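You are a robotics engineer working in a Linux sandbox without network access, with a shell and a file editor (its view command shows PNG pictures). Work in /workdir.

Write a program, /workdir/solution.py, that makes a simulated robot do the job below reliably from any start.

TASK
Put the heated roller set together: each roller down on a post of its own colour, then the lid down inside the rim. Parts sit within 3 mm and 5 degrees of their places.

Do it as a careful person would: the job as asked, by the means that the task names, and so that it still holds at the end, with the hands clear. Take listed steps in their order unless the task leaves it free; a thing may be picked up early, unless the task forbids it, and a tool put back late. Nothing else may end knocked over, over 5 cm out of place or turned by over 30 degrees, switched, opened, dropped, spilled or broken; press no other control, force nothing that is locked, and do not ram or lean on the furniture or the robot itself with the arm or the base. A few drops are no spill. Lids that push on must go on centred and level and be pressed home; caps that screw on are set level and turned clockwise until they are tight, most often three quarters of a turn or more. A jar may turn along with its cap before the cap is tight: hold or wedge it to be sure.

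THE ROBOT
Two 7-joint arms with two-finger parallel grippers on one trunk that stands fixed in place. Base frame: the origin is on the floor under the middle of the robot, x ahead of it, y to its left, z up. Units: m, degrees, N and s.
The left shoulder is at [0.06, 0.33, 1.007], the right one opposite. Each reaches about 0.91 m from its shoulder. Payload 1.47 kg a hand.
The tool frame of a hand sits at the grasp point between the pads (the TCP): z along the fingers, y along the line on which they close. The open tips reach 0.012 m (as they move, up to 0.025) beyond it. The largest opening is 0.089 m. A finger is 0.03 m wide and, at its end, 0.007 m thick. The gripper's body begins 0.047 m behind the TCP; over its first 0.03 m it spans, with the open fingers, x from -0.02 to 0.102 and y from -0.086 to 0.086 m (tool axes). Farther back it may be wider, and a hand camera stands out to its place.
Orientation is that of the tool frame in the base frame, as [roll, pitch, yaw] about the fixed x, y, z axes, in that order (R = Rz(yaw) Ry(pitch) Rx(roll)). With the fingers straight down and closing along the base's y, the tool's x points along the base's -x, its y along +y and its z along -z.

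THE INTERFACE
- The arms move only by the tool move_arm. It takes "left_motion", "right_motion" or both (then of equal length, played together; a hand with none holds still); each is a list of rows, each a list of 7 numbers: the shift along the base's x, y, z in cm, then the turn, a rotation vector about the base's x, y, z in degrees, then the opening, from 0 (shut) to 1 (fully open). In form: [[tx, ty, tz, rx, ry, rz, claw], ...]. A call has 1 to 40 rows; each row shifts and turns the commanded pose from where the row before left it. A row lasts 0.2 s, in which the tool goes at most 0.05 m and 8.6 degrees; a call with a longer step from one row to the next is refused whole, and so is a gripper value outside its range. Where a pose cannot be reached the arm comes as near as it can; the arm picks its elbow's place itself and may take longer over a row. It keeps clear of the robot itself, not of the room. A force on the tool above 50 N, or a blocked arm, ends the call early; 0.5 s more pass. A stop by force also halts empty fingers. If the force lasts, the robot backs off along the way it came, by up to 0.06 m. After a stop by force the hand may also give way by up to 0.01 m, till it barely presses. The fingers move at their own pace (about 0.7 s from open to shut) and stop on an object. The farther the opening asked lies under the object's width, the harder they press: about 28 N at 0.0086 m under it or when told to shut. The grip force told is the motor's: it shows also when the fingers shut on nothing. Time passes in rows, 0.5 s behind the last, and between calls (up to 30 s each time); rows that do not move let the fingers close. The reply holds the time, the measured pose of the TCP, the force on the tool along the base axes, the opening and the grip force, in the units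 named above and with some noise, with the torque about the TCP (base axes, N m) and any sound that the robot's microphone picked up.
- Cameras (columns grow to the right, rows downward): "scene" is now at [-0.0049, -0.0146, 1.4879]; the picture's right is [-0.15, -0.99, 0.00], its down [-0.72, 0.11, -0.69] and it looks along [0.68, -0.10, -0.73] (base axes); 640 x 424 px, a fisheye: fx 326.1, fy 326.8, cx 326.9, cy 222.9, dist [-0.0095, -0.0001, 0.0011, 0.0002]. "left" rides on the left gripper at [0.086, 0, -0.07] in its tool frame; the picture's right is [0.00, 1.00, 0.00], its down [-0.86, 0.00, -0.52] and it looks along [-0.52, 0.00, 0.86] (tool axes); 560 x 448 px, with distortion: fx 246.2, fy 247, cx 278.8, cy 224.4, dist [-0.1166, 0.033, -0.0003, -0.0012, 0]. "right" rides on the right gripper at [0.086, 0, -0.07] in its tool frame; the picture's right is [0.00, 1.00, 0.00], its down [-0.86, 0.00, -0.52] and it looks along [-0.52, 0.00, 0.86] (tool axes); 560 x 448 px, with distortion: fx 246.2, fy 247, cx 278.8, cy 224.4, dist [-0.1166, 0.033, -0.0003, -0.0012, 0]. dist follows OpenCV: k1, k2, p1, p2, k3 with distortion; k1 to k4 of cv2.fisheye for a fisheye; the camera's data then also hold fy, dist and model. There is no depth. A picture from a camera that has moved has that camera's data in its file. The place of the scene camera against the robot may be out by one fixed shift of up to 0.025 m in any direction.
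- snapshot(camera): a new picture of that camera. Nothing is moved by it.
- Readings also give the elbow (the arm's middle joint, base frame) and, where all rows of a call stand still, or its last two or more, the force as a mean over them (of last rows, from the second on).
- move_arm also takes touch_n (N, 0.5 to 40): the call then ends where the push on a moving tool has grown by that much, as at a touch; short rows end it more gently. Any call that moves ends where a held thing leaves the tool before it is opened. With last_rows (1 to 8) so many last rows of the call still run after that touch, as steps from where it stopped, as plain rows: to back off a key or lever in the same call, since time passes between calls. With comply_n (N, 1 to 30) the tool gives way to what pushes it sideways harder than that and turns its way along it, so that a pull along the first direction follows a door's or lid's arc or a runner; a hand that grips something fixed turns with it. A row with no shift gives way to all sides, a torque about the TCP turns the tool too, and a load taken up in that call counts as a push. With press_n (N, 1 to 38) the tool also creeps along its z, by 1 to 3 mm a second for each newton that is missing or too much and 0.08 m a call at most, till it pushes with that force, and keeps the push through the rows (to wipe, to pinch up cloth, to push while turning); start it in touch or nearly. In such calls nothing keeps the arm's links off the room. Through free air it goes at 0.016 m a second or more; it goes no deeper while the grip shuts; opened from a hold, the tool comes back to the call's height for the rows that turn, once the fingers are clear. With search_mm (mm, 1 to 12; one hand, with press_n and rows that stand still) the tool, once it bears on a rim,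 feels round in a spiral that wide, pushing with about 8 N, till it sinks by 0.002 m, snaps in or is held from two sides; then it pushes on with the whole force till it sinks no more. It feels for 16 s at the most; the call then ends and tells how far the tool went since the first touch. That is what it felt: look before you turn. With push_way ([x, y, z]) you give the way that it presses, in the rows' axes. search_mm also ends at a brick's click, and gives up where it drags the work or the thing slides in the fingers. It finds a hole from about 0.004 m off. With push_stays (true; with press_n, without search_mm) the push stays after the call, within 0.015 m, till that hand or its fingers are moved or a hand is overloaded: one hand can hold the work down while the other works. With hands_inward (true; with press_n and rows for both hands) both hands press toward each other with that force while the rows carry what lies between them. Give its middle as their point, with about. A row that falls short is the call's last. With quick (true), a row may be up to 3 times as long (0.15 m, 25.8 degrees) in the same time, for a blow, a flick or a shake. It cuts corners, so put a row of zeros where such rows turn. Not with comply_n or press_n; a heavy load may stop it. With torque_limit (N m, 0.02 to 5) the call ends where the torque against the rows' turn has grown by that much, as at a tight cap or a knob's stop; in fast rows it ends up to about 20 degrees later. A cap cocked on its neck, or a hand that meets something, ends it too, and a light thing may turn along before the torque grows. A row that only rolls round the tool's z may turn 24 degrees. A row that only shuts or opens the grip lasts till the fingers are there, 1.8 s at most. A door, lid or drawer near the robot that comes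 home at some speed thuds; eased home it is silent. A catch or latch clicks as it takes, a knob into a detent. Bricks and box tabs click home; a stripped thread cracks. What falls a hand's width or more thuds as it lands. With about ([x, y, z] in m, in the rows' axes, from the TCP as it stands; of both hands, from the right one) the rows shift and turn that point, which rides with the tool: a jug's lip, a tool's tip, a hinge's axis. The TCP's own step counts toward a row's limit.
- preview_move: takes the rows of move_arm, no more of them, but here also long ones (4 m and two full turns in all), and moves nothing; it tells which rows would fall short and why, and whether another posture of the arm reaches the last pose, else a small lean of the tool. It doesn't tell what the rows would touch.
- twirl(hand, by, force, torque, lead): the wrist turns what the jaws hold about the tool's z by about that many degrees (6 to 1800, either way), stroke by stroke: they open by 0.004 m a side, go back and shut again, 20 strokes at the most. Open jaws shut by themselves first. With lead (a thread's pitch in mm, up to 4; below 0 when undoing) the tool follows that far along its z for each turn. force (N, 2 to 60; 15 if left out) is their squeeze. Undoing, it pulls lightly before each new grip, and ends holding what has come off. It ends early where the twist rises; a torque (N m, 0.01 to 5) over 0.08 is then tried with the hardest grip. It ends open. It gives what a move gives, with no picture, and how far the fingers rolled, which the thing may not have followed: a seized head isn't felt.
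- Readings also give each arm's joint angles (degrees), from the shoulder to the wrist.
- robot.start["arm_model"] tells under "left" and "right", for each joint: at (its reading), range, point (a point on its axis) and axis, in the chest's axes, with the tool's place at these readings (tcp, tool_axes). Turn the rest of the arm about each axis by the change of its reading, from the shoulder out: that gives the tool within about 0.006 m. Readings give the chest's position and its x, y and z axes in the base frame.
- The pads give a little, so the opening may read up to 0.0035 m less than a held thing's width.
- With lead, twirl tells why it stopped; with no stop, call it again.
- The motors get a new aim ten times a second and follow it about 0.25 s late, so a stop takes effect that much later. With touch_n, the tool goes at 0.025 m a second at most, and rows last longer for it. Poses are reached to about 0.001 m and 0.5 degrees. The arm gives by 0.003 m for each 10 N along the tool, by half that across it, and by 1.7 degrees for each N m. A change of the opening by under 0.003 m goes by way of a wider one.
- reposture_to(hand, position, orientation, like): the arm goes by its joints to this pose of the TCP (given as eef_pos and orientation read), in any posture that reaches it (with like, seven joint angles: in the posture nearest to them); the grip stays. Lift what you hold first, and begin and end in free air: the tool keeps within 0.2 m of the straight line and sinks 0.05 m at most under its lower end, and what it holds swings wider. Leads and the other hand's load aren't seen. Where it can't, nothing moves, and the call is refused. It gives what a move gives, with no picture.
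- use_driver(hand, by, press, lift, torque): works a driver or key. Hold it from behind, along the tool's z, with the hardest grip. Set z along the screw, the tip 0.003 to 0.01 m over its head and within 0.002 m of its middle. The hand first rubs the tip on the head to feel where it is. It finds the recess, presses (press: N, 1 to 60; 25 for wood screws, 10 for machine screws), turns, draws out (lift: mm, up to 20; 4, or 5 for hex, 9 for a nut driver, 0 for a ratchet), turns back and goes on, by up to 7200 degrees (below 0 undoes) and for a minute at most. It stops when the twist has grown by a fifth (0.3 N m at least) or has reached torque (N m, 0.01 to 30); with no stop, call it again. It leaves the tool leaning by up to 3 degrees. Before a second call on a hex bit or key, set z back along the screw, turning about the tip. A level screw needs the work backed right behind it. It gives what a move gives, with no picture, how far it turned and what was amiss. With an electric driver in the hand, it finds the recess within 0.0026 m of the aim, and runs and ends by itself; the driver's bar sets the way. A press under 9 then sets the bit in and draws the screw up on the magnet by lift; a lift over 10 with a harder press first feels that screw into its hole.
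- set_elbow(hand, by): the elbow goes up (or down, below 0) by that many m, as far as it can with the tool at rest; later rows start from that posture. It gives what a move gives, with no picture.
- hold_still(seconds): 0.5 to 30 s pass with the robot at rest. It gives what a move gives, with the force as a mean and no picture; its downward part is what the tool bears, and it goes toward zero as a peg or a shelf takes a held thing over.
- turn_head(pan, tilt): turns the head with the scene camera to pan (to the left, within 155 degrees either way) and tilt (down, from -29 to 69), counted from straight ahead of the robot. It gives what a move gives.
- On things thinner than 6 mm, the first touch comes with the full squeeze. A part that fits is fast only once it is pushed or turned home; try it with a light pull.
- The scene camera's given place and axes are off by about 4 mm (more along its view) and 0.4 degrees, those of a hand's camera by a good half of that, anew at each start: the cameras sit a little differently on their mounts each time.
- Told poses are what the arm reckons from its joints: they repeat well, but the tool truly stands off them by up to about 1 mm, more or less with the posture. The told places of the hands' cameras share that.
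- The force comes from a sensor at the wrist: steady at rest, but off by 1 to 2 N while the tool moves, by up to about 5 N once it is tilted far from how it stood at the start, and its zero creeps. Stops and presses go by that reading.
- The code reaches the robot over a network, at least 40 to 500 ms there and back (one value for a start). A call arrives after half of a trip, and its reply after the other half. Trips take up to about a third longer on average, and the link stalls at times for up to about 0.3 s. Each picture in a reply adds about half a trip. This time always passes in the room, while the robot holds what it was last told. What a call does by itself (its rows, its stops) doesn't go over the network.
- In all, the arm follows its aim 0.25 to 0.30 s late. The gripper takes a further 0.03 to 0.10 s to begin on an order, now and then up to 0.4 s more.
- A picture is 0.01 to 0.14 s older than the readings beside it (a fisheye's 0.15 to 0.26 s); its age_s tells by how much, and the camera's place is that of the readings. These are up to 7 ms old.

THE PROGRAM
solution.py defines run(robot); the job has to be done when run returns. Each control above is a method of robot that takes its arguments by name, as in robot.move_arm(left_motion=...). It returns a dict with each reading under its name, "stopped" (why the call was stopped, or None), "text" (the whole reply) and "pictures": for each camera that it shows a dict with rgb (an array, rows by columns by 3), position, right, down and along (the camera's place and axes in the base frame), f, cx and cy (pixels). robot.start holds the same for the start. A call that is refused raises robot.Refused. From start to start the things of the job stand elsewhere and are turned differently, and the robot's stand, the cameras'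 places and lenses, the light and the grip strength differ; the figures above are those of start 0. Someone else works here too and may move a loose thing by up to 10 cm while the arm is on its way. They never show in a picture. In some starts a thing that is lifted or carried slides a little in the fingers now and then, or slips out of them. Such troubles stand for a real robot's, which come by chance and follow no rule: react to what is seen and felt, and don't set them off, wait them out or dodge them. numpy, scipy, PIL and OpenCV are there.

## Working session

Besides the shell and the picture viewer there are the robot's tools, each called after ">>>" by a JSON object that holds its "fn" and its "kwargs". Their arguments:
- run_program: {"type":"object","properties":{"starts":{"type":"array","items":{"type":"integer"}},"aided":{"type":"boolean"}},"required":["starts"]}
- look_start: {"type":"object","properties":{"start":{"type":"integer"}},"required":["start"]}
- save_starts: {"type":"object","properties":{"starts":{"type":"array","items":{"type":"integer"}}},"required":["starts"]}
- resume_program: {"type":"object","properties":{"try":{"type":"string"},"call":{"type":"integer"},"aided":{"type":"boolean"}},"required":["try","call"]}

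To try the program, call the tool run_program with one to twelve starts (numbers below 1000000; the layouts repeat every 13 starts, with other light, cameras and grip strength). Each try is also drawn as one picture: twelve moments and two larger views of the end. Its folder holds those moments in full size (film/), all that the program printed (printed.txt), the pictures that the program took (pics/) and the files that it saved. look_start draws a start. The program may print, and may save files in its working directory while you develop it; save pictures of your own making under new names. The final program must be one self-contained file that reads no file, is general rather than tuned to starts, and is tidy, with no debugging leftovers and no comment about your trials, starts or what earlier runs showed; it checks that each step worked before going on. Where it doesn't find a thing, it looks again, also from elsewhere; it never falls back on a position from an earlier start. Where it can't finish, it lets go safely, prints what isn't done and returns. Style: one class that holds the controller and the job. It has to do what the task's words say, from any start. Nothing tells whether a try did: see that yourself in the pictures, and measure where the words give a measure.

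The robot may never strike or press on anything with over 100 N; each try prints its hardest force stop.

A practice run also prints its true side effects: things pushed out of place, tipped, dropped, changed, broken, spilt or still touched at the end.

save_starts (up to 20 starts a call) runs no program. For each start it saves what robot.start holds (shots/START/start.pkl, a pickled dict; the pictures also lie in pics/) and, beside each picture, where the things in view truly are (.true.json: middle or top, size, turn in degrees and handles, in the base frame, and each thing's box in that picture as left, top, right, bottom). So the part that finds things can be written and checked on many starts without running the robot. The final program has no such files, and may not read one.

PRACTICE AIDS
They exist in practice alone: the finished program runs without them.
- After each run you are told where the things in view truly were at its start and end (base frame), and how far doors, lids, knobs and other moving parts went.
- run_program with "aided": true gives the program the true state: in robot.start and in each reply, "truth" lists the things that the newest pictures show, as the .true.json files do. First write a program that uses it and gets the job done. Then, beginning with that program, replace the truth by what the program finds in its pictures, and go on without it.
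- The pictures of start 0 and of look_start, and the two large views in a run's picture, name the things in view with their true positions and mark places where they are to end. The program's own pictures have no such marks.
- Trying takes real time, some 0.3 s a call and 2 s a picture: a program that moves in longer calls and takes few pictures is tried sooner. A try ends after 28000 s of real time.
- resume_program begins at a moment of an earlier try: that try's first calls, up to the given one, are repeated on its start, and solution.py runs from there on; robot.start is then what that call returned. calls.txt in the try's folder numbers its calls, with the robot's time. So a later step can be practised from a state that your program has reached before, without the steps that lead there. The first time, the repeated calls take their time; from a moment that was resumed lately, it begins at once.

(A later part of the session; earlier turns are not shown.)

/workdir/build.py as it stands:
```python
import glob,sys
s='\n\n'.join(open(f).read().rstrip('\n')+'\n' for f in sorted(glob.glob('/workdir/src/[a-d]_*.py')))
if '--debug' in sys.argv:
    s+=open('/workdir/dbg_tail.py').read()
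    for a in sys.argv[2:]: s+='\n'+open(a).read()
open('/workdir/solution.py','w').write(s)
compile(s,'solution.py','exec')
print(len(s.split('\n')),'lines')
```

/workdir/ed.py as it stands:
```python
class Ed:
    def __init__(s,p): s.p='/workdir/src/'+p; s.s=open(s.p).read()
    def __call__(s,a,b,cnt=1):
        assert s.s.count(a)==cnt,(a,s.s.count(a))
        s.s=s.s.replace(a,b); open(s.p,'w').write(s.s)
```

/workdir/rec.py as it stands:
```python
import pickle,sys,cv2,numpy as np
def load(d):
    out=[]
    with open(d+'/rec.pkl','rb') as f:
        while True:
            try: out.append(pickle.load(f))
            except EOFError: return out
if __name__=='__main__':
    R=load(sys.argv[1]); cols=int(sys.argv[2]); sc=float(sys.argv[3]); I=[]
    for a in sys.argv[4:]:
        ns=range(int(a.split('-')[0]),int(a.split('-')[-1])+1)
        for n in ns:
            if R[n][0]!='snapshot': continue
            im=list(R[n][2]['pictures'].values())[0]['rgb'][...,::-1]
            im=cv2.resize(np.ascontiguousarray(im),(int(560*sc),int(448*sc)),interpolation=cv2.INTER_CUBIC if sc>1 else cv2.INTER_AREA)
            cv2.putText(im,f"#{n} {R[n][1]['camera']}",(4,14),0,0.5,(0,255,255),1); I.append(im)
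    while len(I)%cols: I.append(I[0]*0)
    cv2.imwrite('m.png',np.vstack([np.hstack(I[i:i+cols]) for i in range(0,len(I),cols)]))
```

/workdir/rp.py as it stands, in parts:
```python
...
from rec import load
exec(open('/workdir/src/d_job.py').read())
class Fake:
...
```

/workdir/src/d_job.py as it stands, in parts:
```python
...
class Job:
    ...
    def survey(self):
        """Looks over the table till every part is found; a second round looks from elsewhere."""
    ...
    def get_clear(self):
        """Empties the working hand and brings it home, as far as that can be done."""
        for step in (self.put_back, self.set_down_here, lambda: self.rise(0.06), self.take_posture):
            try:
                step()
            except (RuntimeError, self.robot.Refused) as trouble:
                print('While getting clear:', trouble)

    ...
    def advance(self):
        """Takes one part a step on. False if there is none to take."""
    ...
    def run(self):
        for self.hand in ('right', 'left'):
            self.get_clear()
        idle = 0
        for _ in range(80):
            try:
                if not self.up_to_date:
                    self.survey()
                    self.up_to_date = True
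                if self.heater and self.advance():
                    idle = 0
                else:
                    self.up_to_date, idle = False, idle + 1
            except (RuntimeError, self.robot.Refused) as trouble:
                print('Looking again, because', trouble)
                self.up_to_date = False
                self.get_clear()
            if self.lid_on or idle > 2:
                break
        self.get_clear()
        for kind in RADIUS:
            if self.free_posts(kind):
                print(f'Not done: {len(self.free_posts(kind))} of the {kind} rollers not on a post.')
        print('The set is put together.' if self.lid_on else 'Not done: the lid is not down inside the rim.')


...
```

>>> {"fn": "run_program", "kwargs": {"starts": [0,3,5,8], "aided": true}}

```text
start 0: the program ran to its end; ended at 675 s after 331 calls; force stops 0; side effects: none; picture: runs/013_start0/film.png
truly, at the start (base frame, m): roller heater middle [0.715, -0.224, 0.785], turned -78.0 degrees; large roller middle [0.729, -0.021, 0.771], turned -5.0 degrees; large roller middle [0.737, 0.184, 0.771], turned -75.0 degrees; medium roller middle [0.536, 0.121, 0.771], turned 137.0 degrees; medium roller middle [0.559, -0.066, 0.771], turned 157.0 degrees; medium roller middle [0.655, 0.168, 0.771], turned 79.0 degrees; medium roller middle [0.61, 0.037, 0.771], turned 63.0 degrees; small roller middle [0.885, 0.068, 0.771], turned -153.0 degrees; small roller middle [0.615, -0.411, 0.771], turned -160.0 degrees; heater lid middle [0.674, -0.545, 0.789], turned 21.0 degrees
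truly, at the end (base frame, m): roller heater middle [0.715, -0.224, 0.785], turned -78.0 degrees; large roller middle [0.728, -0.135, 0.813], turned -8.0 degrees; large roller middle [0.673, -0.147, 0.813], turned -61.0 degrees; medium roller middle [0.75, -0.246, 0.813], turned 104.0 degrees; medium roller middle [0.696, -0.256, 0.813], turned 140.0 degrees; medium roller middle [0.683, -0.201, 0.813], turned -17.0 degrees; medium roller middle [0.739, -0.19, 0.813], turned 48.0 degrees; small roller middle [0.762, -0.3, 0.813], turned 167.0 degrees; small roller middle [0.707, -0.311, 0.813], turned -152.0 degrees; heater lid middle [0.718, -0.222, 0.831], turned -78.0 degrees
Looking again, because dropped on purpose
Looking again, because dropped on purpose
Looking again, because dropped on purpose
Looking again, because the heater is not where it was
The set is put together.

start 3: the program ran to its end; ended at 4137 s after 2208 calls; force stops 0; side effects: none; picture: runs/013_start3/film.png
truly, at the start (base frame, m): roller heater middle [0.715, -0.361, 0.785], turned 163.0 degrees; large roller middle [0.563, 0.072, 0.771], turned 155.0 degrees; large roller middle [0.791, -0.042, 0.771], turned 74.0 degrees; medium roller middle [0.527, -0.309, 0.771], turned 150.0 degrees; medium roller middle [0.675, -0.213, 0.771], turned 10.0 degrees; medium roller middle [0.635, -0.02, 0.771], turned -3.0 degrees; medium roller middle [0.538, -0.073, 0.771], turned 175.0 degrees; small roller middle [0.675, 0.068, 0.771], turned 90.0 degrees; small roller middle [0.558, -0.178, 0.771], turned -101.0 degrees; heater lid middle [0.663, -0.628, 0.789], turned 41.0 degrees
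truly, at the end (base frame, m): roller heater middle [0.715, -0.361, 0.785], turned 163.0 degrees; large roller middle [0.787, -0.415, 0.813], turned 110.0 degrees; large roller middle [0.804, -0.361, 0.813], turned 103.0 degrees; medium roller middle [0.733, -0.399, 0.813], turned 136.0 degrees; medium roller middle [0.679, -0.381, 0.813], turned -13.0 degrees; medium roller middle [0.696, -0.328, 0.813], turned -34.0 degrees; medium roller middle [0.749, -0.344, 0.813], turned 146.0 degrees; small roller middle [0.626, -0.365, 0.813], turned 61.0 degrees; small roller middle [0.643, -0.311, 0.813], turned -116.0 degrees; heater lid middle [0.759, -0.63, 0.788], turned 9.0 degrees
t was
Looking again, because the lid is not where it was
Looking again, because the lid is not where it was
Looking again, because the lid is not where it was
Looking again, because the lid is not where it was
Looking again, because the lid is not where it was
Looking again, because the lid is not where it was
Looking again, because the lid is not where it was
Looking again, because the lid is not where it was
Looking again, because the lid is not where it was
Looking again, because the lid is not where it was
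Looking again, because the lid is not where it was
Looking again, because the lid is not where it was
Looking again, because the lid is not where it was
Looking again, because the lid is not where it was
Looking again, because the lid is not where it was
Looking again, because the lid is not where it was
Looking again, because the lid is not where it was
Looking again, because the lid is not where it was
Looking again, because the lid is not where it was
Looking again, because the lid is not where it was
Looking again, because the lid is not where it was
Looking again, because the lid is not where it was
Looking again, because the lid is not where it was
Looking again, because the lid is not where it was
Looking again, because the lid is not where it was
Looking again, because the lid is not where it was
Looking again, because the lid is not where it was
Looking again, because the lid is not where it was
Looking again, because the lid is not where it was
Looking again, because the lid is not where it was
Looking again, because the lid is not where it was
Looking again, because the lid is not where it was
Looking again, because the lid is not where it was
Looking again, because the lid is not where it was
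Looking again, because the lid is not where it was
Looking again, because the lid is not where it was
Looking again, because the lid is not where it was
Looking again, because the lid is not where it was
Looking again, because the lid is not where it was
Looking again, because the lid is not where it was
Looking again, because the lid is not where it was
Looking again, because the lid is not where it was
Looking again, because the lid is not where it was
Looking again, because the lid is not where it was
Looking again, because the lid is not where it was
Looking again, because the lid is not where it was
Looking again, because the lid is not where it was
Looking again, because the lid is not where it was
Not done: the lid is not down inside the rim.

start 5: the program ran to its end; ended at 696 s after 315 calls; force stops 0; side effects: none; picture: runs/013_start5/film.png
truly, at the start (base frame, m): roller heater middle [0.678, -0.205, 0.785], turned -4.0 degrees; large roller middle [0.785, -0.037, 0.771], turned -132.0 degrees; large roller middle [0.575, 0.066, 0.771], turned 143.0 degrees; medium roller middle [0.544, 0.138, 0.771], turned 170.0 degrees; medium roller middle [0.689, 0.193, 0.771], turned -111.0 degrees; medium roller middle [0.719, -0.051, 0.771], turned 23.0 degrees; medium roller middle [0.582, 0.003, 0.771], turned 20.0 degrees; small roller middle [0.723, 0.131, 0.771], turned -81.0 degrees; small roller middle [0.571, -0.051, 0.771], turned 74.0 degrees; heater lid middle [0.651, -0.45, 0.789], turned -135.0 degrees
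truly, at the end (base frame, m): roller heater middle [0.678, -0.205, 0.785], turned -4.0 degrees; large roller middle [0.597, -0.169, 0.813], turned -138.0 degrees; large roller middle [0.593, -0.225, 0.813], turned 113.0 degrees; medium roller middle [0.705, -0.232, 0.813], turned 132.0 degrees; medium roller middle [0.649, -0.228, 0.813], turned -66.0 degrees; medium roller middle [0.653, -0.172, 0.813], turned 23.0 degrees; medium roller middle [0.709, -0.176, 0.813], turned -24.0 degrees; small roller middle [0.761, -0.237, 0.813], turned -111.0 degrees; small roller middle [0.765, -0.18, 0.813], turned -33.0 degrees; heater lid middle [0.701, -0.48, 0.788], turned 163.0 degrees
Looking again, because the medium roller slipped out of the fingers
Looking again, because the small roller slipped out of the fingers
Looking again, because dropped on purpose
Not done: the lid is not down inside the rim.

start 8: the program ran to its end; ended at 908 s after 432 calls; force stops 0; side effects: none; picture: runs/013_start8/film.png
truly, at the start (base frame, m): roller heater middle [0.619, -0.067, 0.785], turned 7.0 degrees; large roller middle [0.751, 0.16, 0.771], turned 140.0 degrees; large roller middle [0.735, 0.316, 0.771], turned -63.0 degrees; medium roller middle [0.617, 0.203, 0.771], turned 166.0 degrees; medium roller middle [0.603, -0.215, 0.771], turned -176.0 degrees; medium roller middle [0.832, -0.005, 0.771], turned -121.0 degrees; medium roller middle [0.62, 0.127, 0.771], turned -170.0 degrees; small roller middle [0.542, 0.255, 0.771], turned 30.0 degrees; small roller middle [0.851, -0.137, 0.771], turned 9.0 degrees; heater lid middle [0.708, -0.393, 0.789], turned -66.0 degrees
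truly, at the end (base frame, m): roller heater middle [0.619, -0.067, 0.785], turned 7.0 degrees; large roller middle [0.532, -0.047, 0.813], turned 71.0 degrees; large roller middle [0.54, -0.102, 0.813], turned -93.0 degrees; medium roller middle [0.587, -0.039, 0.813], turned 165.0 degrees; medium roller middle [0.644, -0.033, 0.813], turned -162.0 degrees; medium roller middle [0.65, -0.088, 0.813], turned -166.0 degrees; medium roller middle [0.595, -0.095, 0.813], turned 49.0 degrees; small roller middle [0.7, -0.026, 0.813], turned 8.0 degrees; small roller middle [0.706, -0.082, 0.813], turned 8.0 degrees; heater lid middle [0.648, -0.314, 0.788], turned 8.0 degrees
Looking again, because the fingers did not close on the large roller
Looking again, because the medium roller slipped out of the fingers
Looking again, because the medium roller slipped out of the fingers
Looking again, because the small roller slipped out of the fingers
Looking again, because the lid slipped out of the fingers
Looking again, because dropped on purpose
Not done: the lid is not down inside the rim.
```

```bash
cd /workdir && ls runs/013_start3 runs/013_start3/film | head -40; python - <<'E'
import cv2,glob,numpy as np
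ims=[]
for n in (3,5,8):
    im=cv2.imread(f'/workdir/runs/013_start{n}/film.png'); print(im.shape)
    ims.append(im[int(im.shape[0]*0.6):])
m=np.vstack(ims); s=1400/m.shape[1]
cv2.imwrite('/workdir/m.png',cv2.resize(m,None,fx=s,fy=s,interpolation=cv2.INTER_AREA))
E
grep -h "DROP" runs/013_*/log.txt
```

```text
runs/013_start3:
calls.txt
film
film.png
log.txt
pics
printed.txt
rec.pkl
solution.py

runs/013_start3/film:
00_0s.png
01_90s.png
02_191s.png
03_375s.png
04_738s.png
05_1013s.png
06_1396s.png
07_1921s.png
08_2622s.png
09_3074s.png
10_3589s.png
11_4137s.png
(1000, 1280, 3)
(1000, 1280, 3)
(1000, 1280, 3)
DROP lid at [ 0.1218 -0.0436  0.2272]
DROP lid at [ 0.0695 -0.0247  0.2249]
DROP lid at [ 0.0979 -0.0352  0.2258]
DROP lid at [-0.0113  0.1071  0.2261]
DROP lid at [-0.0013 -0.029   0.2266]
DROP lid at [-0.0001 -0.0407  0.2274]
```

View /workdir/m.png

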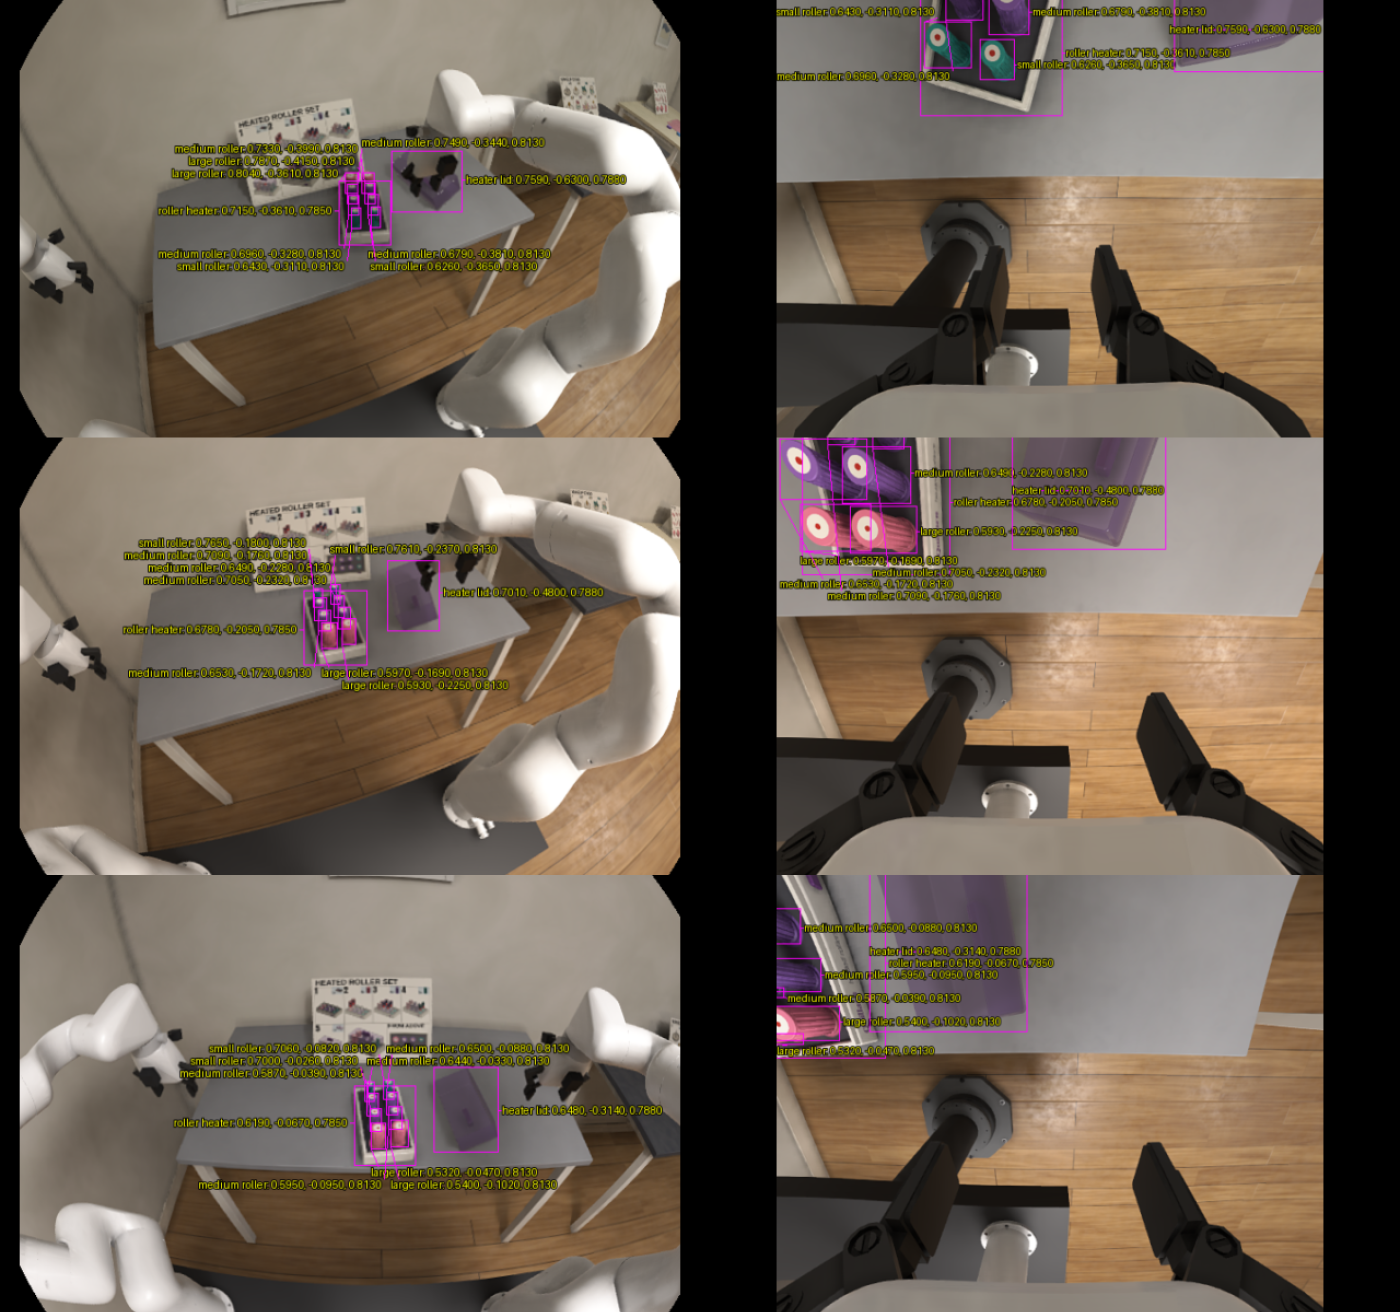

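```bash
cd /workdir && python - <<'E'
from ed import Ed
rep=Ed('d_job.py')
rep("""        idle = 0
        for _ in range(80):
            try:
                if not self.up_to_date:
                    self.survey()
                    self.up_to_date = True
                if self.heater and self.advance():
                    idle = 0
                else:
                    self.up_to_date, idle = False, idle + 1
            except (RuntimeError, self.robot.Refused) as trouble:
                print('Looking again, because', trouble)
                self.up_to_date = False
                self.get_clear()
            if self.lid_on or idle > 2:
                break
""","""        setbacks = 0
        for _ in range(80):
            try:
                if not self.up_to_date:
                    self.survey()
                    self.up_to_date = True
                if self.heater and self.advance():
                    setbacks = 0
                else:
                    self.up_to_date, setbacks = False, setbacks + 4
            except (RuntimeError, self.robot.Refused) as trouble:
                print('Looking again, because', trouble)
                self.up_to_date, setbacks = False, setbacks + 1
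                self.get_clear()
            if self.lid_on or setbacks >= 12:
                break
""")
E
python build.py --debug; rm -rf runs/007_* runs/00[2-6]_*; df -h . | tail -1
```

```text
1526 lines
/dev/vda        252G  5.1G   77G   7% /
```

>>> {"fn": "run_program", "kwargs": {"starts": [20,21,22,23,24,25,26,27,28,29,30,31]}}

```text
start 20: the program ran to its end; ended at 354 s after 195 calls; force stops 0; side effects: none; picture: runs/014_start20/film.png
truly, at the start (base frame, m): roller heater middle [0.728, -0.312, 0.785], turned 1.0 degrees; large roller middle [0.534, -0.243, 0.771], turned 29.0 degrees; large roller middle [0.661, -0.054, 0.771], turned -132.0 degrees; medium roller middle [0.741, -0.13, 0.771], turned 21.0 degrees; medium roller middle [0.532, 0.004, 0.771], turned -152.0 degrees; medium roller middle [0.64, 0.013, 0.771], turned -77.0 degrees; medium roller middle [0.566, -0.135, 0.771], turned -114.0 degrees; small roller middle [0.728, -0.192, 0.771], turned 88.0 degrees; small roller middle [0.704, 0.114, 0.771], turned -66.0 degrees; heater lid middle [0.701, -0.547, 0.789], turned 156.0 degrees
truly, at the end (base frame, m): roller heater middle [0.728, -0.312, 0.785], turned 1.0 degrees; large roller middle [0.645, -0.339, 0.813], turned 32.0 degrees; large roller middle [0.644, -0.284, 0.813], turned -117.0 degrees; medium roller middle [0.7, -0.283, 0.813], turned -17.0 degrees; medium roller middle [0.756, -0.281, 0.813], turned 170.0 degrees; medium roller middle [0.757, -0.337, 0.813], turned -107.0 degrees; medium roller middle [0.701, -0.338, 0.813], turned -136.0 degrees; small roller middle [0.812, -0.28, 0.813], turned 118.0 degrees; heater lid middle [0.729, -0.31, 0.831], turned -178.0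 degrees
Looking again, because the fingers did not close on the large roller
The set is put together.

start 21: the program ran to its end; ended at 344 s after 162 calls; force stops 0; side effects: none; picture: runs/014_start21/film.png
truly, at the start (base frame, m): roller heater middle [0.619, -0.067, 0.785], turned 7.0 degrees; large roller middle [0.751, 0.16, 0.771], turned 140.0 degrees; large roller middle [0.735, 0.316, 0.771], turned -63.0 degrees; medium roller middle [0.617, 0.203, 0.771], turned 166.0 degrees; medium roller middle [0.603, -0.215, 0.771], turned -176.0 degrees; medium roller middle [0.832, -0.005, 0.771], turned -121.0 degrees; medium roller middle [0.62, 0.127, 0.771], turned -170.0 degrees; small roller middle [0.542, 0.255, 0.771], turned 30.0 degrees; small roller middle [0.851, -0.137, 0.771], turned 9.0 degrees; heater lid middle [0.708, -0.393, 0.789], turned -66.0 degrees
truly, at the end (base frame, m): roller heater middle [0.619, -0.067, 0.785], turned 7.0 degrees; large roller middle [0.533, -0.047, 0.813], turned 79.0 degrees; large roller middle [0.539, -0.103, 0.813], turned -93.0 degrees; medium roller middle [0.65, -0.089, 0.813], turned 128.0 degrees; medium roller middle [0.644, -0.033, 0.813], turned -161.0 degrees; medium roller middle [0.595, -0.095, 0.813], turned -135.0 degrees; medium roller middle [0.588, -0.039, 0.813], turned -163.0 degrees; small roller middle [0.706, -0.081, 0.813], turned 1.0 degrees; small roller middle [0.7, -0.026, 0.813], turned 16.0 degrees; heater lid middle [0.62, -0.064, 0.831], turned 7.0 degrees
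The set is put together.

start 22: the program ran to its end; ended at 344 s after 163 calls; force stops 0; side effects: none; picture: runs/014_start22/film.png
truly, at the start (base frame, m): roller heater middle [0.67, -0.192, 0.785], turned 177.0 degrees; large roller middle [0.668, -0.048, 0.771], turned 104.0 degrees; large roller middle [0.652, 0.043, 0.771], turned -114.0 degrees; medium roller middle [0.688, 0.229, 0.771], turned 48.0 degrees; medium roller middle [0.74, 0.151, 0.771], turned 164.0 degrees; medium roller middle [0.752, 0.079, 0.771], turned -7.0 degrees; medium roller middle [0.594, 0.147, 0.771], turned 160.0 degrees; small roller middle [0.565, -0.019, 0.771], turned -51.0 degrees; small roller middle [0.807, -0.058, 0.771], turned 169.0 degrees; heater lid middle [0.64, -0.392, 0.789], turned -157.0 degrees
truly, at the end (base frame, m): roller heater middle [0.67, -0.192, 0.785], turned 177.0 degrees; large roller middle [0.754, -0.172, 0.813], turned 147.0 degrees; large roller middle [0.752, -0.227, 0.813], turned -136.0 degrees; medium roller middle [0.7, -0.168, 0.813], turned 40.0 degrees; medium roller middle [0.64, -0.221, 0.813], turned 127.0 degrees; medium roller middle [0.696, -0.224, 0.813], turned -29.0 degrees; medium roller middle [0.643, -0.165, 0.813], turned 131.0 degrees; small roller middle [0.585, -0.218, 0.813], turned -59.0 degrees; small roller middle [0.588, -0.162, 0.813], turned 161.0 degrees; heater lid middle [0.671, -0.194, 0.831], turned 177.0 degrees
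The set is put together.

start 23: the program ran to its end; ended at 600 s after 270 calls; force stops 0; side effects: hr roller4 on the floor; picture: runs/014_start23/film.png
truly, at the start (base frame, m): roller heater middle [0.712, -0.32, 0.785], turned 176.0 degrees; large roller middle [0.714, 0.082, 0.771], turned -164.0 degrees; large roller middle [0.619, -0.129, 0.771], turned -70.0 degrees; medium roller middle [0.826, -0.11, 0.771], turned 81.0 degrees; medium roller middle [0.723, -0.084, 0.771], turned -40.0 degrees; medium roller middle [0.543, -0.099, 0.771], turned -85.0 degrees; medium roller middle [0.897, 0.124, 0.771], turned 27.0 degrees; small roller middle [0.62, -0.024, 0.771], turned 146.0 degrees; small roller middle [0.533, 0.045, 0.771], turned -86.0 degrees; heater lid middle [0.636, -0.58, 0.789], turned 105.0 degrees
truly, at the end (base frame, m): roller heater middle [0.712, -0.32, 0.785], turned 176.0 degrees; large roller middle [0.798, -0.3, 0.813], turned -135.0 degrees; large roller middle [0.795, -0.356, 0.813], turned -97.0 degrees; medium roller middle [0.739, -0.352, 0.813], turned 66.0 degrees; medium roller middle [0.683, -0.348, 0.813], turned -62.0 degrees; medium roller middle [0.138, -0.291, 0.016], turned 164.0 degrees; medium roller middle [0.742, -0.296, 0.813], turned -14.0 degrees; small roller middle [0.63, -0.288, 0.813], turned 124.0 degrees; small roller middle [0.627, -0.344, 0.813], turned -123.0 degrees; heater lid middle [0.636, -0.58, 0.789], turned 105.0 degrees
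Looking again, because the large roller slipped out of the fingers
Looking again, because the medium roller slipped out of the fingers
Not done: 1 of the medium rollers not on a post.
Not done: the lid is not down inside the rim.

start 24: the program ran to its end; ended at 498 s after 215 calls; force stops 0; side effects: none; picture: runs/014_start24/film.png
truly, at the start (base frame, m): roller heater middle [0.732, -0.15, 0.785], turned -90.0 degrees; large roller middle [0.696, 0.077, 0.771], turned -178.0 degrees; large roller middle [0.694, 0.015, 0.771], turned -34.0 degrees; medium roller middle [0.886, -0.086, 0.771], turned -152.0 degrees; medium roller middle [0.624, -0.109, 0.771], turned 32.0 degrees; medium roller middle [0.837, 0.026, 0.771], turned -72.0 degrees; medium roller middle [0.634, 0.105, 0.771], turned 30.0 degrees; small roller middle [0.605, 0.019, 0.771], turned 148.0 degrees; small roller middle [0.599, -0.191, 0.771], turned -82.0 degrees; heater lid middle [0.706, -0.435, 0.789], turned -101.0 degrees
truly, at the end (base frame, m): roller heater middle [0.732, -0.15, 0.785], turned -90.0 degrees; large roller middle [0.763, -0.066, 0.813], turned 118.0 degrees; large roller middle [0.707, -0.066, 0.813], turned -80.0 degrees; medium roller middle [0.764, -0.122, 0.813], turned -175.0 degrees; medium roller middle [0.707, -0.178, 0.813], turned 30.0 degrees; medium roller middle [0.707, -0.123, 0.813], turned -109.0 degrees; medium roller middle [0.763, -0.178, 0.813], turned -6.0 degrees; small roller middle [0.707, -0.234, 0.813], turned 125.0 degrees; small roller middle [0.763, -0.234, 0.813], turned -90.0 degrees; heater lid middle [0.735, -0.15, 0.831], turned -90.0 degrees
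Looking again, because the large roller slipped out of the fingers
The set is put together.

start 25: the program ran to its end; ended at 421 s after 195 calls; force stops 0; side effects: none; picture: runs/014_start25/film.png
truly, at the start (base frame, m): roller heater middle [0.735, -0.143, 0.785], turned 91.0 degrees; large roller middle [0.863, -0.035, 0.771], turned 87.0 degrees; large roller middle [0.715, 0.063, 0.771], turned -155.0 degrees; medium roller middle [0.849, 0.158, 0.771], turned -44.0 degrees; medium roller middle [0.615, -0.161, 0.771], turned -172.0 degrees; medium roller middle [0.658, 0.014, 0.771], turned -87.0 degrees; medium roller middle [0.573, 0.134, 0.771], turned 160.0 degrees; small roller middle [0.761, 0.24, 0.771], turned -51.0 degrees; small roller middle [0.616, 0.073, 0.771], turned -12.0 degrees; heater lid middle [0.693, -0.426, 0.789], turned -110.0 degrees
truly, at the end (base frame, m): roller heater middle [0.735, -0.143, 0.785], turned 91.0 degrees; large roller middle [0.705, -0.227, 0.813], turned 64.0 degrees; large roller middle [0.762, -0.226, 0.813], turned -178.0 degrees; medium roller middle [0.762, -0.17, 0.813], turned -93.0 degrees; medium roller middle [0.76, -0.114, 0.813], turned -179.0 degrees; medium roller middle [0.705, -0.171, 0.813], turned -103.0 degrees; medium roller middle [0.705, -0.115, 0.813], turned 126.0 degrees; small roller middle [0.704, -0.059, 0.813], turned -74.0 degrees; small roller middle [0.759, -0.058, 0.813], turned -32.0 degrees; heater lid middle [0.732, -0.142, 0.831], turned -89.0 degrees
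The set is put together.

start 26: the program ran to its end; ended at 336 s after 178 calls; force stops 0; side effects: none; picture: runs/014_start26/film.png
truly, at the start (base frame, m): roller heater middle [0.715, -0.224, 0.785], turned -78.0 degrees; large roller middle [0.729, -0.021, 0.771], turned -5.0 degrees; large roller middle [0.737, 0.184, 0.771], turned -75.0 degrees; medium roller middle [0.536, 0.121, 0.771], turned 137.0 degrees; medium roller middle [0.559, -0.066, 0.771], turned 157.0 degrees; medium roller middle [0.655, 0.168, 0.771], turned 79.0 degrees; medium roller middle [0.61, 0.037, 0.771], turned 63.0 degrees; small roller middle [0.885, 0.068, 0.771], turned -153.0 degrees; small roller middle [0.615, -0.411, 0.771], turned -160.0 degrees; heater lid middle [0.674, -0.545, 0.789], turned 21.0 degrees
truly, at the end (base frame, m): roller heater middle [0.715, -0.224, 0.785], turned -78.0 degrees; large roller middle [0.727, -0.135, 0.813], turned -13.0 degrees; large roller middle [0.673, -0.147, 0.813], turned -60.0 degrees; medium roller middle [0.75, -0.245, 0.813], turned 100.0 degrees; medium roller middle [0.696, -0.257, 0.813], turned 135.0 degrees; medium roller middle [0.684, -0.202, 0.813], turned -11.0 degrees; medium roller middle [0.738, -0.19, 0.813], turned 48.0 degrees; small roller middle [0.762, -0.299, 0.813], turned 166.0 degrees; small roller middle [0.707, -0.312, 0.813], turned -152.0 degrees; heater lid middle [0.718, -0.224, 0.831], turned -78.0 degrees
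The set is put together.

start 27: the program ran to its end; ended at 369 s after 189 calls; force stops 0; side effects: none; picture: runs/014_start27/film.png
truly, at the start (base frame, m): roller heater middle [0.706, -0.196, 0.785], turned -83.0 degrees; large roller middle [0.645, 0.059, 0.771], turned -129.0 degrees; large roller middle [0.566, -0.124, 0.771], turned -90.0 degrees; medium roller middle [0.547, 0.006, 0.771], turned -1.0 degrees; medium roller middle [0.771, 0.073, 0.771], turned -15.0 degrees; medium roller middle [0.643, -0.007, 0.771], turned 143.0 degrees; medium roller middle [0.62, 0.141, 0.771], turned -53.0 degrees; small roller middle [0.525, 0.083, 0.771], turned -151.0 degrees; small roller middle [0.538, -0.321, 0.771], turned -95.0 degrees; heater lid middle [0.652, -0.488, 0.789], turned 171.0 degrees
truly, at the end (base frame, m): roller heater middle [0.706, -0.196, 0.785], turned -83.0 degrees; large roller middle [0.67, -0.116, 0.813], turned -160.0 degrees; large roller middle [0.726, -0.108, 0.813], turned -97.0 degrees; medium roller middle [0.733, -0.164, 0.813], turned -31.0 degrees; medium roller middle [0.678, -0.171, 0.813], turned -53.0 degrees; medium roller middle [0.74, -0.22, 0.813], turned 120.0 degrees; medium roller middle [0.685, -0.227, 0.813], turned -83.0 degrees; small roller middle [0.691, -0.282, 0.813], turned 171.0 degrees; small roller middle [0.747, -0.276, 0.813], turned -87.0 degrees; heater lid middle [0.709, -0.195, 0.831], turned -83.0 degrees
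Looking again, because the lid is not where it was
The set is put together.

start 28: the program ran to its end; ended at 325 s after 166 calls; force stops 0; side effects: none; picture: runs/014_start28/film.png
truly, at the start (base frame, m): roller heater middle [0.654, -0.25, 0.785], turned 70.0 degrees; large roller middle [0.819, -0.103, 0.771], turned -93.0 degrees; large roller middle [0.738, 0.216, 0.771], turned 33.0 degrees; medium roller middle [0.7, -0.01, 0.771], turned -75.0 degrees; medium roller middle [0.636, -0.052, 0.771], turned 137.0 degrees; medium roller middle [0.675, 0.205, 0.771], turned -91.0 degrees; medium roller middle [0.722, 0.053, 0.771], turned 27.0 degrees; small roller middle [0.839, -0.189, 0.771], turned -143.0 degrees; small roller middle [0.736, 0.119, 0.771], turned -18.0 degrees; heater lid middle [0.732, -0.551, 0.789], turned 11.0 degrees
truly, at the end (base frame, m): roller heater middle [0.654, -0.25, 0.785], turned 70.0 degrees; large roller middle [0.65, -0.337, 0.813], turned -115.0 degrees; large roller middle [0.597, -0.319, 0.813], turned -4.0 degrees; medium roller middle [0.616, -0.265, 0.813], turned -61.0 degrees; medium roller middle [0.668, -0.284, 0.813], turned 96.0 degrees; medium roller middle [0.635, -0.212, 0.813], turned -120.0 degrees; medium roller middle [0.688, -0.232, 0.813], turned 4.0 degrees; small roller middle [0.707, -0.179, 0.813], turned -158.0 degrees; small roller middle [0.654, -0.16, 0.813], turned -41.0 degrees; heater lid middle [0.652, -0.249, 0.831], turned 70.0 degrees
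The set is put together.

start 29: the program ran to its end; ended at 803 s after 338 calls; force stops 0; side effects: none; picture: runs/014_start29/film.png
truly, at the start (base frame, m): roller heater middle [0.715, -0.361, 0.785], turned 163.0 degrees; large roller middle [0.563, 0.072, 0.771], turned 155.0 degrees; large roller middle [0.791, -0.042, 0.771], turned 74.0 degrees; medium roller middle [0.527, -0.309, 0.771], turned 150.0 degrees; medium roller middle [0.675, -0.213, 0.771], turned 10.0 degrees; medium roller middle [0.635, -0.02, 0.771], turned -3.0 degrees; medium roller middle [0.538, -0.073, 0.771], turned 175.0 degrees; small roller middle [0.675, 0.068, 0.771], turned 90.0 degrees; small roller middle [0.558, -0.177, 0.771], turned -101.0 degrees; heater lid middle [0.663, -0.628, 0.789], turned 41.0 degrees
truly, at the end (base frame, m): roller heater middle [0.715, -0.361, 0.785], turned 163.0 degrees; large roller middle [0.787, -0.415, 0.813], turned 107.0 degrees; large roller middle [0.804, -0.361, 0.813], turned 104.0 degrees; medium roller middle [0.733, -0.398, 0.813], turned 159.0 degrees; medium roller middle [0.68, -0.382, 0.813], turned -60.0 degrees; medium roller middle [0.697, -0.328, 0.813], turned -34.0 degrees; medium roller middle [0.75, -0.345, 0.813], turned 145.0 degrees; small roller middle [0.627, -0.365, 0.813], turned 53.0 degrees; small roller middle [0.643, -0.312, 0.813], turned -116.0 degrees; heater lid middle [0.715, -0.363, 0.831], turned -17.0 degrees
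Looking again, because the fingers did not close on the large roller
Looking again, because the medium roller slipped out of the fingers
While getting clear: the arm was stopped: stopped in row 1 (right hand): the held thing left the tool; the commanded pose is now the measured one
Looking again, because the medium roller slipped out of the fingers
Looking again, because the medium roller is not where it was
Looking again, because the medium roller slipped out of the fingers
The set is put together.

start 30: the program ran to its end; ended at 373 s after 194 calls; force stops 0; side effects: none; picture: runs/014_start30/film.png
truly, at the start (base frame, m): roller heater middle [0.682, -0.2, 0.785], turned -90.0 degrees; large roller middle [0.553, -0.3, 0.771], turned -43.0 degrees; large roller middle [0.7, 0.148, 0.771], turned 138.0 degrees; medium roller middle [0.632, 0.105, 0.771], turned 114.0 degrees; medium roller middle [0.573, -0.115, 0.771], turned 100.0 degrees; medium roller middle [0.818, -0.037, 0.771], turned -32.0 degrees; medium roller middle [0.692, 0.013, 0.771], turned -42.0 degrees; small roller middle [0.816, -0.115, 0.771], turned -137.0 degrees; small roller middle [0.578, 0.032, 0.771], turned -29.0 degrees; heater lid middle [0.614, -0.484, 0.789], turned 84.0 degrees
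truly, at the end (base frame, m): roller heater middle [0.682, -0.2, 0.785], turned -90.0 degrees; large roller middle [0.657, -0.116, 0.813], turned -21.0 degrees; large roller middle [0.714, -0.116, 0.813], turned 115.0 degrees; medium roller middle [0.714, -0.228, 0.813], turned 83.0 degrees; medium roller middle [0.657, -0.228, 0.813], turned 85.0 degrees; medium roller middle [0.713, -0.172, 0.813], turned -47.0 degrees; medium roller middle [0.658, -0.172, 0.813], turned -77.0 degrees; small roller middle [0.713, -0.284, 0.813], turned -158.0 degrees; small roller middle [0.657, -0.284, 0.813], turned -70.0 degrees; heater lid middle [0.686, -0.2, 0.831], turned -90.0 degrees
Looking again, because the medium roller slipped out of the fingers
While getting clear: the arm was stopped: stopped in row 1 (right hand): the held thing left the tool; the commanded pose is now the measured one
The set is put together.

start 31: the program ran to its end; ended at 300 s after 164 calls; force stops 0; side effects: none; picture: runs/014_start31/film.png
truly, at the start (base frame, m): roller heater middle [0.678, -0.205, 0.785], turned -4.0 degrees; large roller middle [0.785, -0.037, 0.771], turned -132.0 degrees; large roller middle [0.575, 0.066, 0.771], turned 143.0 degrees; medium roller middle [0.544, 0.138, 0.771], turned 170.0 degrees; medium roller middle [0.689, 0.193, 0.771], turned -111.0 degrees; medium roller middle [0.719, -0.051, 0.771], turned 23.0 degrees; medium roller middle [0.582, 0.003, 0.771], turned 20.0 degrees; small roller middle [0.723, 0.131, 0.771], turned -81.0 degrees; small roller middle [0.571, -0.051, 0.771], turned 74.0 degrees; heater lid middle [0.651, -0.45, 0.789], turned -135.0 degrees
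truly, at the end (base frame, m): roller heater middle [0.679, -0.205, 0.785], turned -4.0 degrees; large roller middle [0.597, -0.168, 0.813], turned -139.0 degrees; large roller middle [0.593, -0.224, 0.813], turned 113.0 degrees; medium roller middle [0.705, -0.232, 0.813], turned 132.0 degrees; medium roller middle [0.709, -0.176, 0.813], turned -148.0 degrees; medium roller middle [0.653, -0.172, 0.813], turned 23.0 degrees; medium roller middle [0.649, -0.229, 0.813], turned -25.0 degrees; small roller middle [0.765, -0.18, 0.813], turned -103.0 degrees; small roller middle [0.761, -0.236, 0.813], turned 52.0 degrees; heater lid middle [0.68, -0.202, 0.831], turned 176.0 degrees
The set is put together.
```

```bash
cd /workdir && grep -n "^plan\|RAISED" runs/014_start23/log.txt | grep -v "None$" | sed 's/  */ /g' | cut -c1-230; L=$(grep -n "RAISED.*medium" runs/014_start23/log.txt | head -1 | cut -d: -f1); sed -n "$((L-16)),$((L+2))p" runs/014_start23/log.txt | sed 's/  */ /g; s/J=\[[^]]*\]//' | cut -c1-260; cat drops.py
```

```text
33:plan [2.8s] large [0.714 0.082 0.7409] ax[0. 0. 1.] yaw0.0 right cost=0.0 grasp=[0.714 0.082 0.7969] [30. 25. -0.] open=0.062 post=1 place=[ 0.7938 -0.3556 0.8384] [ 0. 25. -0.]
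41:pick RAISED RuntimeError('the large roller slipped out of the fingers')
75:plan [2.9s] large [ 0.6187 -0.129 0.7409] ax[0. 0. 1.] yaw0.0 right cost=0.5 grasp=[ 0.6187 -0.129 0.7969] [22.5 25. -0. ] open=0.062 post=1 place=[ 0.7938 -0.3557 0.8383] [ 0. 25. -0.]
101:plan [1.3s] large [0.6972 0.0963 0.7409] ax[0. 0. 1.] yaw0.0 right cost=2.0 grasp=[0.6972 0.0963 0.7969] [37.5 30. -0. ] open=0.062 post=0 place=[ 0.798 -0.3 0.8382] [60. 30. -0.]
129:plan [4.1s] medium [ 0.7229 -0.0845 0.7409] ax[0. 0. 1.] yaw0.0 right cost=0.5 grasp=[ 0.7229 -0.0845 0.7969] [22.5 25. -0. ] open=0.055 post=5 place=[ 0.6826 -0.3482 0.8384] [ 0. 25. -0.]
157:plan [2.4s] medium [ 0.5433 -0.0982 0.7409] ax[0. 0. 1.] yaw0.0 right cost=0.5 grasp=[ 0.5433 -0.0982 0.7969] [22.5 25. -0. ] open=0.055 post=3 place=[ 0.7382 -0.3519 0.8385] [ 0. 25. -0.]
175:deliver RAISED RuntimeError('the medium roller slipped out of the fingers')
225:plan [1.1s] medium [ 0.8258 -0.1102 0.7409] ax[0. 0. 1.] yaw0.0 right cost=0.6 grasp=[ 0.8258 -0.1102 0.7969] [15. 30. -0.] open=0.055 post=3 place=[ 0.7381 -0.3518 0.8385] [ 0. 30. -0.]
254:plan [0.4s] medium [0.8965 0.1233 0.7409] ax[0. 0. 1.] yaw0.0 left cost=9.0 grasp=[0.8917 0.1246 0.8018] [-15. 45. -0.] open=0.055 post=None place=[0.6209 0.0762 0.8018] [-22.5 45. -0. ]
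282:plan [1.7s] medium [0.6262 0.0755 0.7409] ax[ 0. -0. 1.] yaw-7.6 right cost=1.4 grasp=[0.6262 0.0755 0.7969] [37. 25. -0.] open=0.055 post=2 place=[ 0.7421 -0.296 0.8378] [ 0. 25. -0.]
310:plan [3.5s] small [0.5335 0.0448 0.7409] ax[0. 0. 1.] yaw0.0 right cost=1.4 grasp=[0.5335 0.0448 0.7969] [37.5 25. -0. ] open=0.049 post=7 place=[ 0.6263 -0.3441 0.8387] [ 0. 25. -0.]
339:plan [1.5s] small [ 0.62 -0.0239 0.7409] ax[0. 0. 1.] yaw0.0 right cost=1.4 grasp=[ 0.62 -0.0239 0.7969] [30. 25. -0.] open=0.049 post=6 place=[ 0.63 -0.2886 0.8385] [ 7.5 25. -0. ]
 #93 snap 30 right
 #94 t=206.2 move_arm right rows=18 touch -> [ 0.5435 -0.0983 0.7966] [22.6 24.9 -0.2] w=0.0547 F=[0.0, 0.3, 0.4]  
feel [0.0s] short=-0.3mm
 #95 t=207.9 move_arm right rows=3 -> [ 0.5441 -0.0983 0.7973] [22.2 25.2 -0. ] w=0.0300 F=[0.0, 1.0, 3.0]  
 #96 t=209.7 move_arm right rows=5 -> [ 0.5436 -0.0986 0.9138] [22.2 25.2 -0. ] w=0.0300 F=[-0.4, 0.0, 0.3]  
pick [0.1s] True part=[ 0.5435 -0.0985 0.7409] ax[0. 0. 1.] yaw0.0 held=[-0.0246 -0. 0.0508] ax[ 0.426 0. -0.905] yaw24.3
 #97 snap 31 right
 find_held_roller medium n=1 count=46 share=0.96 [ 0.5422 -0.0994 0.8564] ax[ 0. -0. 1.] yaw-0.0
measure_load [0.2s] True clear=True held=[-0.0259 0.0003 0.0513] ax[ 0.426 0. -0.905] yaw24.3 cap=[287.7128 311.5725]
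 #98 t=213.5 move_arm right rows=12 -> [ 0.7393 -0.352 0.9146] [-0.1 25.1 0.3] w=0.0300 F=[0.2, 0.3, 0.2]  
 #99 snap 32 right
measure_load [0.0s] False clear=False held=[-0.0259 0.0003 0.0513] ax[ 0.426 0. -0.905] yaw24.3 cap=[287.7128 311.5725]
 find_heater n=1 count=109 share=0.99 [ 0.7119 -0.3222 0.7404] ax[0.001 0.001 1. ] yaw176.2
track_heater [0.0s] [ 0.7119 -0.3222 0.7404] ax[0.001 0.001 1. ] yaw176.2
 #100 t=217.2 move_arm right rows=12 -> [ 0.5461 -0.0997 0.9146] [22.3 25.1 -0.1] w=0.0000 F=[0.0, -0.1, 0.6]  stopped in row 12 (right hand): the held thing left the tool; the commanded pose is now the measured one heard: thud
 #101 t=218.7 hold_still right rows=0 -> [ 0.5462 -0.0998 0.9146] [22.2 25.1 -0.1] w=0.0000 F=[0.0, -0.5, 0.5]  
deliver RAISED RuntimeError('the medium roller slipped out of the fingers')
 #102 t=220.0 move_arm right rows=3 -> [ 0.546 -0.0994 0.9733] [22.2 25.1 -0.1] w=0.0000 F=[0.1, -0.2, 0.3]  
 #103 t=222.3 reposture_to right rows=0 -> [ 0.4805 -0.4186 1.027 ] [ 0. 10.1 0.1] w=0.0000 F=[0.4, -0.4, 0.4]  
import sys,re,glob,cv2,numpy as np
from rec import load
exec(open('/workdir/src/a_geometry.py').read()); exec(open('/workdir/src/b_pictures.py').read())
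I=[]
for d in sys.argv[1:]:
    L=open(d+'/log.txt').read().split('\n'); R=None; n=0
    for i,l in enumerate(L):
        m=re.match(r'\s+#(\d+)',l)
        if m: n=int(m.group(1))
        if l.startswith('DROP') or 'slipped' in l and 'RAISED' in l:
            R=R or load(d)
            j=next((k for k in range(i,len(L)) if L[k].startswith('take_stock')),None)
            if j is None: continue
            n2=max(int(m.group(1)) for m in (re.match(r'\s+#(\d+)',x) for x in L[i:j]) if m)
            hp=np.array(re.search(r'heater=\[(.*?)\]',L[j]).group(1).split(),float)+[0,0,0.06]
            best=None
            for k in range(n,n2+1):
                if R[k][0]=='snapshot':
                    p=list(R[k][2]['pictures'].values())[0]; q=(hp-p['position'])@np.array([p['right'],p['down'],p['along']]).T
                    px=q[:2]/q[2]*p['f']+[p['cx'],p['cy']]; sc=np.linalg.norm(px-[280,170])
                    if q[2]>0 and (best is None or sc<best[0]): best=sc,p['rgb'],px,k
            im=cv2.getRectSubPix(np.ascontiguousarray(best[1][...,::-1]),(320,260),tuple(map(float,best[2])))
            cv2.putText(im,f"{d[-7:]} #{best[3]} {l[:11]}",(4,14),0,0.5,(0,255,255),1); I.append(im)
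while len(I)%4: I.append(I[0]*0)
cv2.imwrite('m.png',np.vstack([np.hstack(I[i:i+4]) for i in range(0,len(I),4)]))
```

```bash
cd /workdir && cat > t17.py <<'E'
# where slipped rollers came to rest, against where they fell
import sys,re,glob,numpy as np
np.set_printoptions(precision=3,suppress=True)
def vec(s): return np.array(s.split(),float)
for d in sys.argv[1:]:
    L=open(d+'/log.txt').read().split('\n'); last=None; stock=[]; 
    for i,l in enumerate(L):
        if 'slipped' in l and 'RAISED' in l and not ('slipped' in L[i-1] and 'RAISED' in L[i-1]):
            kind=re.search(r'the (\w+)',l).group(1)
            mv=[x for x in L[:i] if 'move_arm' in x][-2:]
            P=[vec(re.search(r'-> \[(.*?)\]',x).group(1)) for x in mv]
            def rollers(k):
                out=[]
                for x in L[k+1:k+10]:
                    m=re.match(r'\s+(large|medium|small) \[(.*?)\] ax\[(.*?)\]',x)
                    if not m: break
                    out.append((m.group(1),vec(m.group(2))+0.0315*vec(m.group(3)),vec(m.group(3))))
                return out
            ks=[k for k in range(len(L)) if L[k].startswith('take_stock')]
            nxt=[k for k in ks if k>i]; k=nxt[0] if 'True' in L[nxt[0]][:30] or len(nxt)<2 else nxt[1]
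            before=rollers([k for k in ks if k<i][-1])
            new=[r for r in rollers(k) if r[0]==kind and not any(np.linalg.norm(r[1]-b[1])<0.004 for b in before)]
            new.sort(key=lambda r:np.linalg.norm((r[1]-P[1])[:2]))
            row=re.search(r'rows=(\d+)',mv[1]).group(1); st=re.search(r'stopped in row (\d+)',mv[1])
            print(d[5:],kind,l.split()[0],'from',P[0],'at',P[1],f"row {st and st.group(1)}/{row}",'->',(f"{(new[0][1]-P[1])[:2]} {'stands' if new[0][2][2]>0.9 else 'lies'} z={new[0][1][2]:.3f}" if new else '?'))
E
python t17.py runs/009_* runs/012_* runs/013_* runs/014_* | sed 's/  */ /g'
```

```text
009_start11 large pick from [0.694 0.013 0.795] at [0.694 0.013 0.912] row None/5 -> [ 0.053 -0.004] lies z=0.758
009_start11 medium pick from [ 0.624 -0.109 0.794] at [ 0.624 -0.109 0.912] row None/5 -> ?
009_start4 medium deliver from [ 0.817 -0.038 0.914] at [ 0.723 -0.161 0.914] row 7/7 -> [0.112 0.086] lies z=0.756
009_start5 medium pick from [0.582 0.003 0.795] at [0.582 0.003 0.912] row None/5 -> [-0.049 0.017] lies z=0.754
009_start5 lid pick from [ 0.649 -0.449 0.849] at [ 0.65 -0.45 0.966] row None/5 -> ?
009_start8 small deliver from [0.541 0.256 0.914] at [0.621 0.095 0.914] row 8/14 -> [-0.063 0.077] lies z=0.752
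009_start8 small pick from [0.532 0.14 0.77 ] at [0.532 0.139 0.912] row None/6 -> [0.039 0.055] lies z=0.752
009_start8 small pick from [0.547 0.164 0.769] at [0.547 0.162 0.913] row 6/6 -> [0.033 0.018] lies z=0.752
012_start11 large pick from [0.695 0.013 0.796] at [0.695 0.013 0.912] row 5/5 -> [0.04 0.025] lies z=0.758
012_start11 large pick from [0.803 0.259 0.77 ] at [0.803 0.259 0.909] row 6/6 -> [0.037 0.028] lies z=0.758
012_start11 large deliver from [0.62 0.092 0.911] at [0.655 0.051 0.912] row 21/21 -> [ 0.048 -0.024] lies z=0.758
013_start5 medium deliver from [0.689 0.193 0.911] at [0.675 0.04 0.912] row 7/16 -> [0.016 0.111] stands z=0.771
013_start5 small pick from [ 0.571 -0.052 0.795] at [ 0.57 -0.052 0.912] row 5/5 -> [-0.049 0.069] lies z=0.751
013_start8 medium pick from [0.616 0.204 0.796] at [0.617 0.204 0.913] row 5/5 -> ?
013_start8 medium pick from [0.62 0.127 0.795] at [0.62 0.127 0.912] row 5/5 -> [ 0.043 -0.037] lies z=0.755
013_start8 small pick from [ 0.851 -0.136 0.796] at [ 0.851 -0.136 0.913] row 5/5 -> ?
013_start8 lid pick from [ 0.707 -0.393 0.849] at [ 0.707 -0.393 0.967] row 5/5 -> ?
014_start23 large pick from [0.714 0.081 0.796] at [0.714 0.081 0.913] row 5/5 -> [-0.017 0.015] stands z=0.772
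014_start23 medium deliver from [ 0.739 -0.352 0.915] at [ 0.546 -0.1 0.915] row 12/12 -> ?
014_start24 large pick from [0.695 0.076 0.794] at [0.696 0.076 0.912] row 5/5 -> [-0.019 0.064] lies z=0.758
014_start29 medium pick from [ 0.528 -0.309 0.796] at [ 0.529 -0.309 0.914] row None/5 -> ?
014_start29 medium pick from [ 0.676 -0.214 0.796] at [ 0.676 -0.214 0.913] row 5/5 -> [0.177 0.026] lies z=0.755
014_start29 medium pick from [ 0.546 -0.216 0.796] at [ 0.546 -0.216 0.913] row 5/5 -> [-0.009 -0.001] stands z=0.772
014_start30 medium pick from [0.692 0.013 0.797] at [0.692 0.013 0.914] row None/5 -> ?
```

```bash
cd /workdir && python rec.py runs/014_start23 2 1.0 97 99
```

```text
(no output)
```

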